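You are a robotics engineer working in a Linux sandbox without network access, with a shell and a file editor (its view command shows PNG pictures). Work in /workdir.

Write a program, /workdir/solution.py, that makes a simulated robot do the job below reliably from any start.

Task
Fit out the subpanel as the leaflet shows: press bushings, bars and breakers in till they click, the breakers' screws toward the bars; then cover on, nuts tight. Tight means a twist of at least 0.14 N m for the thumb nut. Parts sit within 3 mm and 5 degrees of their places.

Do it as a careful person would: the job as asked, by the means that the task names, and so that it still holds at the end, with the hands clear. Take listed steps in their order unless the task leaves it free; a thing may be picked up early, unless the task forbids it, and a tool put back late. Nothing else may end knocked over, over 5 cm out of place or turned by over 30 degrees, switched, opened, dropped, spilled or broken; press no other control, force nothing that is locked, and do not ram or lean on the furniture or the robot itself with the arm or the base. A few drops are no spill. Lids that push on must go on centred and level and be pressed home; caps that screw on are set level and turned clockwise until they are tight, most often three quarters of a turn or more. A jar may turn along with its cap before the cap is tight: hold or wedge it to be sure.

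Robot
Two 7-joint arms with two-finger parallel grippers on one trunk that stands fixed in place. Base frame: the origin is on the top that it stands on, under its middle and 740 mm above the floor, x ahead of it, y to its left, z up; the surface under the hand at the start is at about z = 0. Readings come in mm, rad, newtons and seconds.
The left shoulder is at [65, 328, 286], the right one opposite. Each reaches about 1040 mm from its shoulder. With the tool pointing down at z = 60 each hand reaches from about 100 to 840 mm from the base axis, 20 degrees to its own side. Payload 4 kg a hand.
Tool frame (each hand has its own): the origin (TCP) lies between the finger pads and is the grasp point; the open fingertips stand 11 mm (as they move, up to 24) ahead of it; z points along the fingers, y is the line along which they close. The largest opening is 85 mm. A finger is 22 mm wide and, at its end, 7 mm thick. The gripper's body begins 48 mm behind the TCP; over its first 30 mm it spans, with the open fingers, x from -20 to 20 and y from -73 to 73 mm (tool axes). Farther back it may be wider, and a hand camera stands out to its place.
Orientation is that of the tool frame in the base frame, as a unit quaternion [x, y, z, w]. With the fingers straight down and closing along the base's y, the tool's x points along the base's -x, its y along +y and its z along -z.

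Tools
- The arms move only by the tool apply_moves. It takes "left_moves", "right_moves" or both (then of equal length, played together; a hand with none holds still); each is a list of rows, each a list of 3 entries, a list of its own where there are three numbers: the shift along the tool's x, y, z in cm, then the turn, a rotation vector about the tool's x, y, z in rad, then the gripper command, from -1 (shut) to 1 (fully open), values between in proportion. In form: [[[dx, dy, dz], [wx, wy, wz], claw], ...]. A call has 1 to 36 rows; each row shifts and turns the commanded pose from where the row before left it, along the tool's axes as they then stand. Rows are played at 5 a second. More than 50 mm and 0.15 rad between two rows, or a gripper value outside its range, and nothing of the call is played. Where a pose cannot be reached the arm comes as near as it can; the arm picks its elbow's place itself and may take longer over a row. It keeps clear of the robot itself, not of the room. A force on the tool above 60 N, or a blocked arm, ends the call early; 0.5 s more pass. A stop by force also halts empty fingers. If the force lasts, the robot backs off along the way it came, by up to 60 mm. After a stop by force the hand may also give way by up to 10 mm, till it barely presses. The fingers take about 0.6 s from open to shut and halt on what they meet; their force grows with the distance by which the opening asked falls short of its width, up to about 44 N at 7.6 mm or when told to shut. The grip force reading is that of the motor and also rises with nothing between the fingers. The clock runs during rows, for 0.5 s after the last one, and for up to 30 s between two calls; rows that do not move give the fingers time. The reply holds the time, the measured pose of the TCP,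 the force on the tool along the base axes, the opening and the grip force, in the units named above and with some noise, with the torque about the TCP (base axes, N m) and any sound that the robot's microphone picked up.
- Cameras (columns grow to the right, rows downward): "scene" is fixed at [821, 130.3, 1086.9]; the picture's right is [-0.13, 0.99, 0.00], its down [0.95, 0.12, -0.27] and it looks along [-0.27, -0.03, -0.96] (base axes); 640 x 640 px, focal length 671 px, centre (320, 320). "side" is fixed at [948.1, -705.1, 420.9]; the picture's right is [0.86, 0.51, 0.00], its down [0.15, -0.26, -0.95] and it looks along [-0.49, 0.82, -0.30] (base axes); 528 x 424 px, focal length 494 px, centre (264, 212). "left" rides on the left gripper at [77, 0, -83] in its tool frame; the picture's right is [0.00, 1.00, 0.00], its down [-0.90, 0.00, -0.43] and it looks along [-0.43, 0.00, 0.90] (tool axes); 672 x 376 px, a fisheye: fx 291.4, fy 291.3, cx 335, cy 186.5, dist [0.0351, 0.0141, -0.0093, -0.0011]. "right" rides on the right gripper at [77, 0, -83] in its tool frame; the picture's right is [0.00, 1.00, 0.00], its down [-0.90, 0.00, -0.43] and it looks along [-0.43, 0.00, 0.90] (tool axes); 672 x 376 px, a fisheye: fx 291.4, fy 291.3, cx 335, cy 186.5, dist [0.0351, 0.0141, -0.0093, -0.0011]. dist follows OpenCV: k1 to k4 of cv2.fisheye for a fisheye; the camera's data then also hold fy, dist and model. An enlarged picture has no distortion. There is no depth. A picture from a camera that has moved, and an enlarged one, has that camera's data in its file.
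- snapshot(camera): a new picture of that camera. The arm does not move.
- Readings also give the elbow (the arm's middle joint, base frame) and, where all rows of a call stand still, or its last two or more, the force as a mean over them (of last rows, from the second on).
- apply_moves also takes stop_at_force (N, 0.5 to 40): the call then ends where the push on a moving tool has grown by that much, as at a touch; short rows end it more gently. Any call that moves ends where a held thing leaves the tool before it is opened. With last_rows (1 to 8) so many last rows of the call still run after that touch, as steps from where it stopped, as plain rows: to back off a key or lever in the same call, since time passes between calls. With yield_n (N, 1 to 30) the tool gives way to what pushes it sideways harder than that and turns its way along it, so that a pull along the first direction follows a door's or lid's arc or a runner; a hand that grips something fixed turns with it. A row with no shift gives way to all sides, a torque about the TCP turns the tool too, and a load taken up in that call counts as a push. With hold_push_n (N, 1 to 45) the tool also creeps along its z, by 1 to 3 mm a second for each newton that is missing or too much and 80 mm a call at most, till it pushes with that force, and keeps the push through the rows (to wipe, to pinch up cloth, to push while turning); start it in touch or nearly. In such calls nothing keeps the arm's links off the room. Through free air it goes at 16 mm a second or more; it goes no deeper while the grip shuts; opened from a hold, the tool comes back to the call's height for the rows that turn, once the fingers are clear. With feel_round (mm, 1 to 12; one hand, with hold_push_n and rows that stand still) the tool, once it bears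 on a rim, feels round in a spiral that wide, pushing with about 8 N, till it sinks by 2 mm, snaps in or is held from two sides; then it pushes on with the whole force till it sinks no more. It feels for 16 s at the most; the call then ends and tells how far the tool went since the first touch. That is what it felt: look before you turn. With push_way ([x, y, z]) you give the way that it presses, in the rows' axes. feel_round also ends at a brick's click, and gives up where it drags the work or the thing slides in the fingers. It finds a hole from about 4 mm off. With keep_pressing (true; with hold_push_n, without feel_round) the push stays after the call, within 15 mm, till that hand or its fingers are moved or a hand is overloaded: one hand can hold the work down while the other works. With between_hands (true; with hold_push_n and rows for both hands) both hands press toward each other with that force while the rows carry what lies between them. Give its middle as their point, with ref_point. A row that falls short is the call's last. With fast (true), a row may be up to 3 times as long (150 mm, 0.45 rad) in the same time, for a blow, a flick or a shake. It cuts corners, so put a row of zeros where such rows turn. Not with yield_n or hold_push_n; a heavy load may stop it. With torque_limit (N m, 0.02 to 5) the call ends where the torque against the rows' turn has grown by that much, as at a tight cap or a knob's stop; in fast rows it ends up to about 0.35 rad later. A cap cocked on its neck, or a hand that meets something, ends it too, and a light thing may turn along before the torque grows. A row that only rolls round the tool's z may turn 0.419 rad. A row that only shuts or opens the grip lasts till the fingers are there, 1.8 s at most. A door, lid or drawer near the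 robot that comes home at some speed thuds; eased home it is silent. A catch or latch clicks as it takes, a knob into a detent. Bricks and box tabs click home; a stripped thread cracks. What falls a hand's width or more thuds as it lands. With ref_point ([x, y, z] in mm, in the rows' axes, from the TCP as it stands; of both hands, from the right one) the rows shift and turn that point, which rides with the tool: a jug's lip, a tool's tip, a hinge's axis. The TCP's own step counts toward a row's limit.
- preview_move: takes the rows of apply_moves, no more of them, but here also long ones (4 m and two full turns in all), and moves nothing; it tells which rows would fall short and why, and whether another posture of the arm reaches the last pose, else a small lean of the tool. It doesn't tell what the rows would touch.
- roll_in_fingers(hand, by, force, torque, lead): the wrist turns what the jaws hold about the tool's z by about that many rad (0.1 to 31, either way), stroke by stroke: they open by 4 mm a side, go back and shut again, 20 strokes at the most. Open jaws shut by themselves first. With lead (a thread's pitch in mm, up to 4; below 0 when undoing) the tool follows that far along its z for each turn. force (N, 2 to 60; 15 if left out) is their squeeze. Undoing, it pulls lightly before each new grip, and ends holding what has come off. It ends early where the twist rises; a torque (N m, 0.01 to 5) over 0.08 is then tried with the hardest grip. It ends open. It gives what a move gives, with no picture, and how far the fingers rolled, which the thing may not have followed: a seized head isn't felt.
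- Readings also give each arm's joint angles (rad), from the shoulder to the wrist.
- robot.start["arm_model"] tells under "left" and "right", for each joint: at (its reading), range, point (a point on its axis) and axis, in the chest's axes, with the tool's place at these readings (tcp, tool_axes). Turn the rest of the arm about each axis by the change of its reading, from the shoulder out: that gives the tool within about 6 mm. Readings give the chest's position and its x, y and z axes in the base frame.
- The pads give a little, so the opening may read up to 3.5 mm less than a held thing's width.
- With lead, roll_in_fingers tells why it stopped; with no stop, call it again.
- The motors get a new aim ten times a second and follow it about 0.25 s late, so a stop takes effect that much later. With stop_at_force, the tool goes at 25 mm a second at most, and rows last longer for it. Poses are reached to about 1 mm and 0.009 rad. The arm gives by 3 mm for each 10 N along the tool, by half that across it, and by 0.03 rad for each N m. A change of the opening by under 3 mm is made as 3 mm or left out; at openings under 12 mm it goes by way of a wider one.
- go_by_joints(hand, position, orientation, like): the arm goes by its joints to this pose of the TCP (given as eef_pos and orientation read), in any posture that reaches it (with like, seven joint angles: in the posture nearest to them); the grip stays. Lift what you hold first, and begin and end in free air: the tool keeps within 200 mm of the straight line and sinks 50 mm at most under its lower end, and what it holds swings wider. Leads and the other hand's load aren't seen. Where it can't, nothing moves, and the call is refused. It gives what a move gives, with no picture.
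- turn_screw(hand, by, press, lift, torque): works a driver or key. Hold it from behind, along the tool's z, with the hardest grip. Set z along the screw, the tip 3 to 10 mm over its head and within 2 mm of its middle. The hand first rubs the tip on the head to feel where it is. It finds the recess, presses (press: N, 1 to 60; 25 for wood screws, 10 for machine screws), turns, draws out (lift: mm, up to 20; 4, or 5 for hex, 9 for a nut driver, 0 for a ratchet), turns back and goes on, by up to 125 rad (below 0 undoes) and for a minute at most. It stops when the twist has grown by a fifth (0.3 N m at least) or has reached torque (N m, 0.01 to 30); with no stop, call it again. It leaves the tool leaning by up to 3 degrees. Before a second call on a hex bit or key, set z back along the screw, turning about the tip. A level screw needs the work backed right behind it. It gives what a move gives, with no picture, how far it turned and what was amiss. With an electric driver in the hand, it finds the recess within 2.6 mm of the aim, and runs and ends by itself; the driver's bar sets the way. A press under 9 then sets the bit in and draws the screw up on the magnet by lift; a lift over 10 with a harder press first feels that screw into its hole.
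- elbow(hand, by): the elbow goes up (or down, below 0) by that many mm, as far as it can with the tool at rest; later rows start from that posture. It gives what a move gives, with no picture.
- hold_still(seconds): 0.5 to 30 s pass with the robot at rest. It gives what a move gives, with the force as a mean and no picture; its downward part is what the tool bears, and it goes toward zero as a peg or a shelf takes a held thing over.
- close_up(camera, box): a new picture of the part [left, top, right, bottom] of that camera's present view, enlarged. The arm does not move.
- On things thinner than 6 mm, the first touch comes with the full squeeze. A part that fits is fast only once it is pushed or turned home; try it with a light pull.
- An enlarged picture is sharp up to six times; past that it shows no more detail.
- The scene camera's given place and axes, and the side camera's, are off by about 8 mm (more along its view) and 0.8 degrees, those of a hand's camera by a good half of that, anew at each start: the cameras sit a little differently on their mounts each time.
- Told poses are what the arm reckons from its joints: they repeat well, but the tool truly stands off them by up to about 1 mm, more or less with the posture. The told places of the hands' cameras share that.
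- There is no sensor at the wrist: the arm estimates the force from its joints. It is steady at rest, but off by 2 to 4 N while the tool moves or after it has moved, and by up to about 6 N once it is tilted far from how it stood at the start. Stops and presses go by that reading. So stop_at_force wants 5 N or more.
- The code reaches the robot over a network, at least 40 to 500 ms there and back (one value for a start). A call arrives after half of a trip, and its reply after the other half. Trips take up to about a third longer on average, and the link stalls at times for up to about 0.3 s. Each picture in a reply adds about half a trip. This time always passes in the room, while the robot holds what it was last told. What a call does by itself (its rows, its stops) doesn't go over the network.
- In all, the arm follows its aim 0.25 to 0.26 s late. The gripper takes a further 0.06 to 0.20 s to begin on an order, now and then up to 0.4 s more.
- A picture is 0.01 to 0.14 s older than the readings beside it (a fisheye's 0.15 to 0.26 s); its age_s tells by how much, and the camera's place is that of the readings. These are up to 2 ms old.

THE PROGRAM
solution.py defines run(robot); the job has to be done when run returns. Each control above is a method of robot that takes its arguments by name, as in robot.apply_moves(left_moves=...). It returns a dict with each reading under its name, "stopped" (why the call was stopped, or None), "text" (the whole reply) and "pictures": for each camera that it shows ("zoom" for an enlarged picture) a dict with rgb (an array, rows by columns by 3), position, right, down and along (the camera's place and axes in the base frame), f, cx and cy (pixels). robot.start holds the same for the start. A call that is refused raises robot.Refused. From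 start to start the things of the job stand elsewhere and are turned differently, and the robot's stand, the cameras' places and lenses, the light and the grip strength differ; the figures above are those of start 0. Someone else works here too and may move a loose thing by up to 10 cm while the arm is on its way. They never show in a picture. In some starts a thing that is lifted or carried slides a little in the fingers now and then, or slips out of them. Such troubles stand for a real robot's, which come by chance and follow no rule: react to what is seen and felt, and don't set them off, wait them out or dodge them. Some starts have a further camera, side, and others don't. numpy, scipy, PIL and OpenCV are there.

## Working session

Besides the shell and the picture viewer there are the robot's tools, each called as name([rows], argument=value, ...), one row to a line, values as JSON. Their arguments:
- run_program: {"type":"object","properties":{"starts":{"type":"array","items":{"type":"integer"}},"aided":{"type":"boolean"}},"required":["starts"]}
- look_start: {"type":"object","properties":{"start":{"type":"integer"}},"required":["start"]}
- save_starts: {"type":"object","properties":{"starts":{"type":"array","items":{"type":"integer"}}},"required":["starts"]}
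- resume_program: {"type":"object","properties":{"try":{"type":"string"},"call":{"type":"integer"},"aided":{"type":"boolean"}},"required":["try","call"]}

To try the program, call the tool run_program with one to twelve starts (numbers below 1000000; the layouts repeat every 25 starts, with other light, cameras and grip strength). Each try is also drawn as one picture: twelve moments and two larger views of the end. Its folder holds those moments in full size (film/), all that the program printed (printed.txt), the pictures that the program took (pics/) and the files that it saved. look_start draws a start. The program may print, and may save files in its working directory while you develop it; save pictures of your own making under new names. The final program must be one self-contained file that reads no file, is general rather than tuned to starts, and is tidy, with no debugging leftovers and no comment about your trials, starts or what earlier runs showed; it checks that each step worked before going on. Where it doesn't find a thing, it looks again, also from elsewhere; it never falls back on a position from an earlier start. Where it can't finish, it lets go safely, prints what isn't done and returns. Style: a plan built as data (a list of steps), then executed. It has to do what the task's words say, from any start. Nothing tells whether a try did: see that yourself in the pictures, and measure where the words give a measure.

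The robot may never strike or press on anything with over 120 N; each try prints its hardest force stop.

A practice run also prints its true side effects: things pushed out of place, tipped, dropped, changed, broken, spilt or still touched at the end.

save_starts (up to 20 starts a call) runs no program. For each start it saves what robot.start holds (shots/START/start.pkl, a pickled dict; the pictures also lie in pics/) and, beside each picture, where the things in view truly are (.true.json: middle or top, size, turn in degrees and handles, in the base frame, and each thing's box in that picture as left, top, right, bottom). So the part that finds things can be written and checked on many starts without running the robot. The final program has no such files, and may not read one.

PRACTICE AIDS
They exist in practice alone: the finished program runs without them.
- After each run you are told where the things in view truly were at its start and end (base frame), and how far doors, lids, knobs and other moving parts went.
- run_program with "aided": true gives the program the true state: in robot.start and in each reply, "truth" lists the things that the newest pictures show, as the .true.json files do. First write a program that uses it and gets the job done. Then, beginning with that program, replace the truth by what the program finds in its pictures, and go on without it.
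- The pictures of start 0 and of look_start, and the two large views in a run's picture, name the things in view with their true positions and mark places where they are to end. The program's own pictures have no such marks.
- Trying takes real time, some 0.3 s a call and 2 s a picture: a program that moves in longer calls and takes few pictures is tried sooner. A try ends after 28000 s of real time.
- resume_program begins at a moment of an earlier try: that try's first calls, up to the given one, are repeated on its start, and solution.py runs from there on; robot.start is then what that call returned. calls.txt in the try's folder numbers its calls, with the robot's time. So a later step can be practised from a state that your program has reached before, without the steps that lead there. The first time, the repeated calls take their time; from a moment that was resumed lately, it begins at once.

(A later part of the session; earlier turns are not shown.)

View /workdir/dev/a.png

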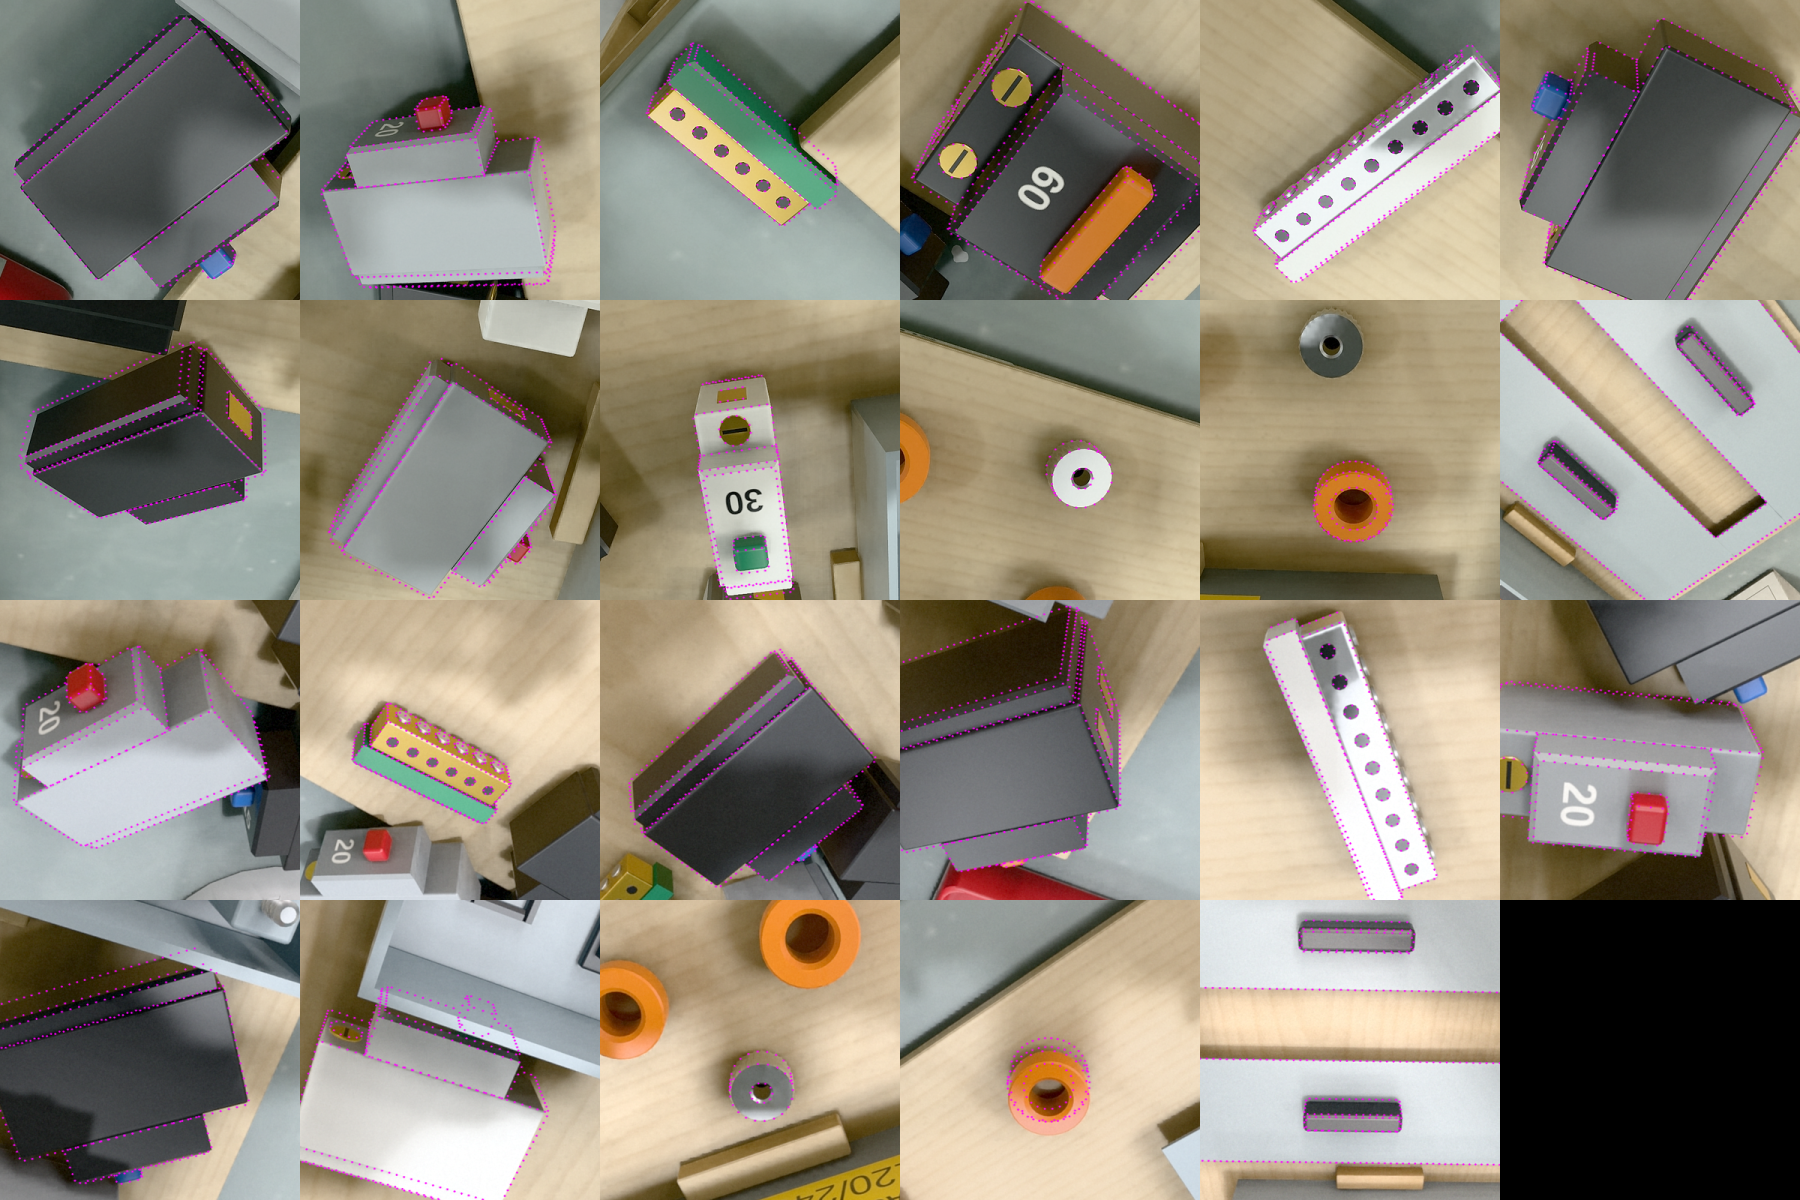

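```bash
cd /workdir; ls dev dev/src; wc -l dev/src/*; cat dev/src/a_geom.py dev/src/b_shapes.py
```

```text
run_program runs starts in PARALLEL (>=4). Reply costs ~1.1k tokens/start + printed tail -> log to file, print little.
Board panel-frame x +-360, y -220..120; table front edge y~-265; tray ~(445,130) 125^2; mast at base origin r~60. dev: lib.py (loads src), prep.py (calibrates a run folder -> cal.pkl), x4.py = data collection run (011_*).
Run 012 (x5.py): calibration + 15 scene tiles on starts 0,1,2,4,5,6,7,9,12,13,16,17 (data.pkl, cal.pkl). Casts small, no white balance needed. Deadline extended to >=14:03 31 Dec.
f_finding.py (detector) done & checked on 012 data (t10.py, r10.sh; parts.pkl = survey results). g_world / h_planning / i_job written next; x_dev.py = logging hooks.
dev:
a.png
b.png
base.py
boxfit.pkl
build.py
c.png
cal0.py
cal1.py
cat.py
d5.pkl
d6.pkl
fbox.py
fitdims.py
fparts.py
fparts2.py
g.py
kin0.py
lib.py
m0.png
m1.pkl
m12.png
m18.png
m24.png
m6.png
mont.py
o1.txt
o2.txt
prep.py
r10.sh
rect.py
show.py
src
t1.py
t10.py
t11.py
t12.py
t13.py
t14.py
t15.py
t2.py
t3.py
t4.py
t5.py
t6.py
t7.py
t8.py
t9.py
t_gxz.png
t_gy10.png
t_gy25.png
t_gy47.png
t_gy85.png
tr.py
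v0.pkl
x1.py
x2.py
x3.py
x4.py
x5.py
x_common.py

dev/src:
a_geom.py
b_shapes.py
c_vision.py
d_arms.py
e_cameras.py
f_finding.py
g_world.py
h_planning.py
i_job.py
  218 dev/src/a_geom.py
  202 dev/src/b_shapes.py
  216 dev/src/c_vision.py
  230 dev/src/d_arms.py
   53 dev/src/e_cameras.py
  132 dev/src/f_finding.py
  137 dev/src/g_world.py
  219 dev/src/h_planning.py
  382 dev/src/i_job.py
 1789 total
"""Fits out the subpanel: bushings, bars, breakers, cover, thumb nuts.

Parts are found by fitting their known shapes to the edges in the pictures.  A part that lies on
its side is turned upright by passing it from one hand to the other.  Units: mm, rad, N.
"""
from dataclasses import dataclass, field
from functools import lru_cache
from itertools import product

import cv2
import numpy as np
from scipy.optimize import least_squares
from scipy.spatial.transform import Rotation

X, Y, Z = np.eye(3)
DEG = np.pi / 180


# ---------------------------------------------------------------- geometry

def turn(vector):
    return cv2.Rodrigues(np.asarray(vector, float))[0]


def turn_of(matrix):
    return Rotation.from_matrix(matrix[:3, :3]).as_rotvec()


def pose(place=(0, 0, 0), axes=None):
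    out = np.eye(4)
    out[:3, 3] = place
    if axes is not None:
        out[:3, :3] = axes
    return out


def spin(vector):
    return pose(axes=turn(vector))


def inverse(frame):
    return pose(-frame[:3, :3].T @ frame[:3, 3], frame[:3, :3].T)


def carry(frame, points):
    return np.asarray(points, float) @ frame[:3, :3].T + frame[:3, 3]


def shifted(frame, by):
    return pose(by) @ frame


def as_frame(six):
    return pose(six[:3], turn(six[3:]))


def as_six(frame):
    return np.r_[frame[:3, 3], turn_of(frame)]


def unit(vectors):
    return vectors / (np.linalg.norm(vectors, axis=-1, keepdims=True) + 1e-12)


def gap(a, b):
    """Distance and angle between two frames."""
    cosine = (np.trace(a[:3, :3].T @ b[:3, :3]) - 1) / 2
    return np.linalg.norm(a[:3, 3] - b[:3, 3]), np.arccos(np.clip(cosine, -1, 1))


def swing_between(a, b):
    """The least turn that brings one direction onto another."""
    axis = np.cross(a, b)
    return unit(axis) * np.arctan2(np.linalg.norm(axis), a @ b)


def heading(vector):
    return np.arctan2(vector[1], vector[0])


def rectangle(x0, x1, y0, y1, z, inset=0.0):
    x0, x1, y0, y1 = x0 + inset, x1 - inset, y0 + inset, y1 - inset
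    return np.array([[x0, y0, z], [x1, y0, z], [x1, y1, z], [x0, y1, z]], float)


def circle(x, y, radius, z, count=20):
    angles = np.arange(count) * 2 * np.pi / count
    return np.c_[x + radius * np.cos(angles), y + radius * np.sin(angles), np.full(count, z)]


def ball(centre, radius):
    return centre + radius * np.r_[np.eye(3), -np.eye(3)]


def backed(tool, by):
    return tool @ pose(-Z * by)


def tilt_of(tool):
    """How far the fingers point from straight down."""
    return np.arccos(np.clip(-tool[2, 2], -1, 1))


class Shape:
    """Convex solids with sample points on their edges and on their coloured faces."""

    def __init__(self, spacing=2.5):
        self.spacing = spacing
        self.solids, self.boxes, self.corners = [], [], []
        self._edges, self._patches = [], []

    def edge(self, a, b, left, right, smooth=False):
        count = max(1, int(np.linalg.norm(b - a) / self.spacing + 0.37))
        for share in (np.arange(count) + 0.5) / count:
            self._edges.append(np.r_[a + share * (b - a), unit(b - a), left, right, smooth])

    def outline(self, ring, normal=Z):
        for a, b in zip(ring, np.roll(ring, -1, 0)):
            self.edge(a, b, normal, normal)
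        return self

    def paint(self, label, low, high, normal):
        """Marks a face by four points within it."""
        low, high = np.array(low, float), np.array(high, float)
        for shares in ((0.25, 0.25, 0.25), (0.25, 0.75, 0.75), (0.75, 0.25, 0.75), (0.75, 0.75, 0.25)):
            self._patches.append((label, np.r_[low + shares * (high - low), normal]))
        return self

    def paint_box(self, label, low, high):
        for axis, (side, corner) in product(range(3), ((-1, low), (1, high))):
            flat = np.arange(3) == axis
            self.paint(label, np.where(flat, corner, low), np.where(flat, corner, high), side * flat)
        return self

    def loft(self, rings, edges=True, foot=True):
        """A convex solid through level rings, listed from the bottom up."""
        rings = np.array(rings)
        ahead = np.roll(rings, -1, 1)
        sides = unit(np.cross((ahead - rings)[:-1], rings[1:] - rings[:-1]))
        count = rings.shape[1]
        normals = np.r_[sides.reshape(-1, 3), [-Z, Z]]
        points = np.r_[rings[:-1].reshape(-1, 3), rings[[0, -1], 0]]
        self.solids.append(np.c_[normals, (normals * points).sum(1)])
        self.corners.append(rings.reshape(-1, 3))
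        self.boxes.append((rings.min((0, 1)), rings.max((0, 1))))
        if edges:
            faces = np.r_[np.tile(-Z, (1, count, 1)), sides, np.tile(Z, (1, count, 1))]
            for level, k in product(range(len(rings)), range(count)):
                if level or foot:
                    self.edge(rings[level, k], ahead[level, k], faces[level, k], faces[level + 1, k])
                if level and rings[level, k, 2] - rings[level - 1, k, 2] > self.spacing:
                    self.edge(rings[level - 1, k], rings[level, k], sides[level - 1, k - 1],
                              sides[level - 1, k], count > 4)
        return self

    def block(self, x0, x1, y0, y1, z0, z1, below=0.0, above=0.0, **options):
        levels = [(z0, below)] + [(z0 + below, 0)] * bool(below) + [(z1 - above, 0)] * bool(above)
        return self.loft([rectangle(x0, x1, y0, y1, *level) for level in levels + [(z1, above)]], **options)

    def drum(self, x, y, radius, z0, z1, above=0.0, **options):
        levels = [(radius, z0)] + [(radius, z1 - above)] * bool(above) + [(radius - above, z1)]
        return self.loft([circle(x, y, *level) for level in levels], **options)

    def done(self):
        table = np.array(self._edges).reshape(-1, 13)
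        self.points, self.tangents, self.left, self.right = (table[:, k:k + 3] for k in (0, 3, 6, 9))
        self.smooth = table[:, 12] > 0
        self.labels = np.array([label for label, _ in self._patches])
        self.patches = np.array([row for _, row in self._patches]).reshape(-1, 6)
        self.corners = np.concatenate(self.corners)
        self.boxes = np.array(self.boxes)
        self.low, self.high = self.corners.min(0), self.corners.max(0)
        self.middle, self.radius = (self.low + self.high) / 2, np.linalg.norm(self.high - self.low) / 2
        self.grain = max(1.0, self.radius / 100)
        return self

    def hides(self, frame, eye, points, margin=0.0):
        """Which of the points cannot be seen from the eye because this shape stands in the way."""
        back = inverse(frame)
        start, rays = carry(back, points), carry(back, eye) - carry(back, points)
        lengths = np.linalg.norm(rays, axis=1)
        rays /= lengths[:, None]
        hidden = np.zeros(len(start), bool)
        near = np.flatnonzero(np.linalg.norm(np.cross(self.middle - start, rays), axis=1) < self.radius + margin)
        for planes in self.solids if len(near) else ():
            room = planes[:, 3] + margin - 0.15 - start[near] @ planes[:, :3].T
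            rate = rays[near] @ planes[:, :3].T + 1e-12
            enter = np.where(rate < 0, room / rate, 0).max(1)
            leave = np.where(rate > 0, room / rate, np.inf).min(1)
            hidden[near] |= (np.maximum(enter, 0) < leave) & (enter < lengths[near])
        return hidden

    def edges_seen_from(self, eye):
        sight = unit(eye - self.points)
        left, right = (self.left * sight).sum(1), (self.right * sight).sum(1)
        facing = np.where(self.smooth, left * right < 0, np.maximum(left, right) > 0.03)
        index = np.flatnonzero(facing & (np.abs((self.tangents * sight).sum(1)) < 0.95))
        return index[~self.hides(np.eye(4), eye, self.points[index])]

    def blocks(self, frame):
        """The boxes round the solids, as rows of centre, half sizes and axes."""
        centres = carry(frame, self.boxes.mean(1))
        return np.c_[centres, (self.boxes[:, 1] - self.boxes[:, 0]) / 2, np.tile(frame[:3, :3].ravel(), (len(centres), 1))]


def distances(one, other, beyond=30.0):
    """For each block of `one`, a lower bound of its distance from `other`; below zero they overlap."""
    out = np.full(len(one), beyond)
    offsets = other[None, :, :3] - one[:, None, :3]
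    rough = np.abs(np.einsum("nmi,mij->nmj", offsets, other[:, 6:].reshape(-1, 3, 3))) - other[:, 3:6]
    i, k = np.nonzero(rough.max(2) - np.linalg.norm(one[:, 3:6], axis=1)[:, None] < beyond)
    a, b = one[i, 6:].reshape(-1, 3, 3), other[k, 6:].reshape(-1, 3, 3)
    rows_a, rows_b = a.transpose(0, 2, 1), b.transpose(0, 2, 1)
    crossed = np.cross(rows_a[:, :, None], rows_b[:, None]).reshape(-1, 9, 3)
    axes = unit(np.concatenate([rows_a, rows_b, crossed + 1e-6 * rows_a[:, :1]], 1))
    spans = np.abs(axes @ a) @ one[i, 3:6, None] + np.abs(axes @ b) @ other[k, 3:6, None]
    np.minimum.at(out, i, (np.abs(axes @ offsets[i, k][..., None]) - spans).max((1, 2), initial=-np.inf))
    return out
# ---------------------------------------------------------------- the things of the job
# Panel frame: x along the row of slots, y toward the cable holes, z up from the board it stands on.

BOARD_TOP, PITCH, FLOOR, SLOT_FLOOR, RIM = 14.0, 25.4, 6.7, 12.2, 56.0
HOLES = [(x, 68.0) for x in (-75.0, -15.0, 45.0)]
STUDS = [(108.0, 82.0), (-108.0, -82.0)]
HOLDERS = {"neutral bar": (-30.0, -68.7), "ground bar": (70.0, -68.7)}


def slot_x(number):
    return (number - 4.5) * PITCH


def panel_shape():
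    shape = Shape(3.0)
    for x in map(slot_x, range(1, 9)):
        shape.outline(rectangle(x - 5.2, x + 5.2, 13.8, 30.2, SLOT_FLOOR))
        shape.paint("mark", (x - 5, 14, SLOT_FLOOR), (x + 5, 30, SLOT_FLOOR), Z)
        shape.outline(rectangle(x - 9.7, x + 9.7, -8.7, 8.7, SLOT_FLOOR))
    shape.outline(rectangle(-125, 125, -100, 100, RIM)).outline(rectangle(-122, 122, -97, 97, RIM))
    for side in (1, -1):
        shape.block(*sorted((side * 122, side * 125)), -100, 100, 0, RIM, edges=False)
        shape.block(-125, 125, *sorted((side * 97, side * 100)), 0, RIM, edges=False)
    for x, y in STUDS:
        shape.block(x - 7, x + 7, y - 7, y + 7, FLOOR, RIM, foot=False).drum(x, y, 2.5, RIM, 69.5, edges=False)
    for x, y in HOLES:
        shape.outline(circle(x, y, 11, FLOOR))
    return shape.block(-107.5, 107.5, -39.3, 39.3, FLOOR, SLOT_FLOOR, edges=False).block(
        -125, 125, -100, 100, 0, FLOOR, edges=False).done()


def breaker_shape(poles):
    half, toggle = 12.7 * poles - 0.3, 12.7 * poles - 7.7
    shape = Shape()
    shape.block(1 - half, half - 1, -35, 35, 0, 7, below=1.6).block(-half, half, -36, 36, 7, 44)
    shape.block(-half, half, -22, 22, 44, 58, above=1.4).block(-toggle, toggle, 2.4, 10.8, 58, 65.3)
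    for x in (np.arange(poles) - (poles - 1) / 2) * PITCH:
        shape.outline(circle(x, -29, 5.2, 44.6, 12))
        shape.outline(rectangle(x - 5.1, x + 5.1, 20, 34.7, -36.2)[:, [0, 2, 1]], -Y)
        shape.paint("metal", (x - 5, -36.2, 20), (x + 5, -36.2, 34), -Y)
        shape.paint("metal", (x - 4.5, -33.5, 44.6), (x + 4.5, -24.5, 44.6), Z)
    shape.paint_box("mark", (-toggle, 2.4, 58), (toggle, 10.8, 65.3))
    for side in (1, -1):
        shape.paint("body", (side * half, -36, 0), (side * half, 36, 44), side * X)
        shape.paint("body", (-half, side * 12, 58), (half, side * 22, 58), Z)
    return shape.paint("body", (-half, 36, 7), (half, 36, 44), Y).done()


def bar_shape(half, screws, pitch):
    shape = Shape(2.0)
    shape.block(-half, half, -7, 7, 0, 9, below=1.2).block(2.4 - half, half - 2.4, -6.1, 6.1, 9, 20.6)
    for x in (np.arange(screws) - (screws - 1) / 2) * pitch:
        shape.outline(circle(x, 0, 3, 21, 8))
        for side in (1, -1):
            shape.outline(circle(x, 14.5, 2, side * 6.2, 6)[:, [0, 2, 1]], side * Y)
    for side in (1, -1):
        shape.paint("mark", (-half, side * 7, 1), (half, side * 7, 9), side * Y)
        shape.paint("body", (-half, side * 6.1, 9), (half, side * 6.1, 12), side * Y)
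        shape.paint("body", (-half, side * 3.5, 20.6), (half, side * 6, 20.6), Z)
    return shape.paint("mark", (-half, -7, 0), (half, 7, 0), -Z).done()


def bushing_shape():
    shape = Shape().drum(0, 0, 10.5, 0, 6).drum(0, 0, 14, 6, 16, above=1.0)
    return shape.outline(circle(0, 0, 8.5, 16)).paint("body", (-15.4, -15.4, 16), (15.4, 15.4, 16), Z).done()


def nut_shape():
    shape = Shape().drum(0, 0, 10.2, 0, 11).outline(circle(0, 0, 3.7, 11, 10))
    return shape.paint("body", (-10, -10, 11), (10, 10, 11), Z).done()


def cover_shape():
    shape = Shape(4.0).outline(rectangle(-125, 125, -100, 100, 2)).outline(rectangle(-102.2, 102.2, -22.8, 22.8, 2))
    for side, (x, y) in zip((1, -1), STUDS):
        shape.block(-125, 125, *sorted((side * 22.8, side * 100)), 0, 2, edges=False)
        shape.block(*sorted((side * 102.2, side * 125)), -22.8, 22.8, 0, 2, edges=False)
        shape.block(-29, 29, side * 56 - 6, side * 56 + 6, 2, 20, above=1.2).outline(circle(x, y, 3.3, 2, 8))
        shape.paint("body", (-125, side * 70, 2), (125, side * 100, 2), Z)
    return shape.done()


def leaflet_shape():
    shape = Shape(8.0).block(-210, 210, 0, 316, -3, 0, edges=False).outline(rectangle(-210, 210, 0, 316, 0))
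    for side, label in ((1, "right"), (-1, "left")):
        shape.paint("body", (side * 200, 0, 0), (side * 206, 160, 0), Z)
        shape.paint(label, (side * 216, 0, 0), (side * 232, 160, 0), Z)
    return shape.paint("front", (-300, -12, 0), (300, -8, 0), Z).done()


def tray_shape():
    shape = Shape(4.0).block(-60, 60, -60, 60, 0, 26)
    return shape.paint("body", (-60, -60, 26), (60, 60, 26), Z).done()


def bench_shape():
    """The table, the board, and the stops that hold the panel on it."""
    shape = Shape(200.0).block(-900, 900, -400, 900, -60, -BOARD_TOP).block(-360, 360, -220, 120, -BOARD_TOP, 0)
    return shape.block(-138, -125, -30, 30, 0, 12).block(125, 138, -30, 30, 0, 12).block(-30, 30, -113, -100, 0, 12).done()


def bench_edges():
    """The board's sides and the table's front."""
    spans = [(-360, 360, y, y + 0.1) for y in (-220, 120)] + [(x, x + 0.1, -220, 120) for x in (-360, 360)]
    return [Shape(1e3).block(*span, -BOARD_TOP, 0).done() for span in spans + [(-700, 700, -500, -262)]]


def fingertip(opening):
    """How far the fingertips stand ahead of the TCP."""
    return np.sqrt(57.5 ** 2 - (opening / 2 - 5.7) ** 2) - 33


@lru_cache(None)
def hand_shape(opening, with_wrist=True):
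    shape, tip, face = Shape(), fingertip(opening), opening / 2
    finger = [(11, face, face + 7.5, tip - 38, tip), (11, face + 7.5, face + 13, tip - 42, tip - 4),
              (19.5, 0.4 * face + 4, face + 17, tip - 62, tip - 37), (13.5, face + 6, face + 23, tip - 50, tip - 41),
              (13.5, face + 6, face + 31, tip - 62, tip - 45), (20, 0, 73, -100, min(tip - 62, -48))]
    for side, (x, y0, y1, z0, z1) in product((1, -1), finger):
        shape.block(-x, x, *sorted((side * y0, side * y1)), z0, z1, edges=False)
    shape.block(-20, 20, -30, 30, -80, -48, edges=False)
    if with_wrist:
        for box in ((-60, 46, -46, 46, -130, -72), (62, 105, -20, 20, -118, -76),
                    (-48, 95, -52, 52, -190, -130), (-50, 50, -50, 50, -350, -190)):
            shape.block(*box, edges=False)
    return shape.done()


@dataclass(eq=False)
class Clamp:
    """Two faces that the fingers can take, the point between them, and how far the tips may pass that point."""
    axis: np.ndarray
    width: float
    centre: tuple
    depth: float
    seats: bool = False


def breaker_clamps(half):
    clamps = [Clamp(Y, 44, (x, 0, 51), 6, True) for x in (0, 2.5)]
    for x in (half - 10, 10 - half):
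        clamps += [Clamp(Y, 72, (x, 0, 22), 10), Clamp(Z, 58, (x, -12, 29), 8)]
        clamps += [Clamp(Z, 44, (x, y, 22), 8) for y in (-35, 35)]
    return clamps + [Clamp(X, 2 * half, (0, y, 29), 10) for y in (-22, 0, 22)]


def bar_clamps(half):
    clamps = [Clamp(Y, 12.2, (0, 0, 15), 4, True)] + [Clamp(X, 2 * half, (0, 0, 7), 4)] * (half < 38)
    for x in (half - 10, 0, 10 - half):
        clamps += [Clamp(Z, 21, (x, 0, 10.5), 4), Clamp(Y, 14, (x, 0, 5), 4)]
    return clamps + [Clamp(Y, 12.2, (x, 0, 15), 4) for x in (half - 14, 14 - half)]


@dataclass(eq=False)
class Kind:
    """A sort of thing.

    rests: the ways it comes to lie, the upright one first, each with the turn after which it repeats.
    turns: how many turns about its z leave it the same.
    """
    name: str
    shape: Shape
    colours: dict
    rests: list
    count: int = 1
    clamps: list = field(default_factory=list)
    turns: int = 1
    leans: bool = False

    @property
    def symmetries(self):
        return [spin(Z * FULL * k / self.turns) for k in range(self.turns)]


def breaker(name, shape, body, toggle, count):
    rests = [(UPRIGHT, FULL), (turn(Y * np.pi / 2), FULL), (turn(-Y * np.pi / 2), FULL)]
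    return Kind(name, shape, {"body": body, "mark": toggle, "metal": "brass"}, rests, count,
                breaker_clamps(shape.high[0]), leans=True)


def bar(name, shape, body, base):
    return Kind(name, shape, {"body": body, "mark": base}, [(UPRIGHT, np.pi), (turn(X * 94 * DEG), FULL)], 1,
                bar_clamps(shape.high[0]), 2, True)


UPRIGHT, FULL = np.eye(3), 2 * np.pi
BENCH, BENCH_EDGES, SINGLE = bench_shape(), bench_edges(), breaker_shape(1)
PANEL = Kind("panel", panel_shape(), {"mark": "coral"}, [(UPRIGHT, FULL)])
KINDS = {kind.name: kind for kind in (
    Kind("bushing", bushing_shape(), {"body": "coral"}, [(UPRIGHT, 0.01)], 3, [Clamp(Y, 28, (0, 0, 11), 4, True)], 24),
    Kind("nut", nut_shape(), {"body": "silver"}, [(UPRIGHT, 0.01)], 2, [Clamp(Y, 20.4, (0, 0, 6), 3, True)], 24),
    bar("neutral bar", bar_shape(42, 9, 8.5), "silver", "white"),
    bar("ground bar", bar_shape(28, 6, 8.0), "brass", "green"),
    breaker("60 A breaker", breaker_shape(2), "black", "orange", 1),
    breaker("30 A breaker", SINGLE, "white", "green", 1),
    breaker("20 A breaker", SINGLE, "grey", "red", 2),
    breaker("15 A breaker", SINGLE, "black", "blue", 3),
    Kind("cover", cover_shape(), {"body": "grey"}, [(UPRIGHT, np.pi)], 1,
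         [Clamp(Y, 12, (0, y, 11), 7.5, True) for y in (-56, 56)], 2),
    Kind("leaflet", leaflet_shape(), {"body": "white", "left": "dull", "right": "dull", "front": "dull"},
         [(turn(-Z * 0.3) @ turn(X * 57 * DEG), 0.6)]),
    Kind("tray", tray_shape(), {"body": "red"}, [(UPRIGHT, np.pi / 2)]))}
```

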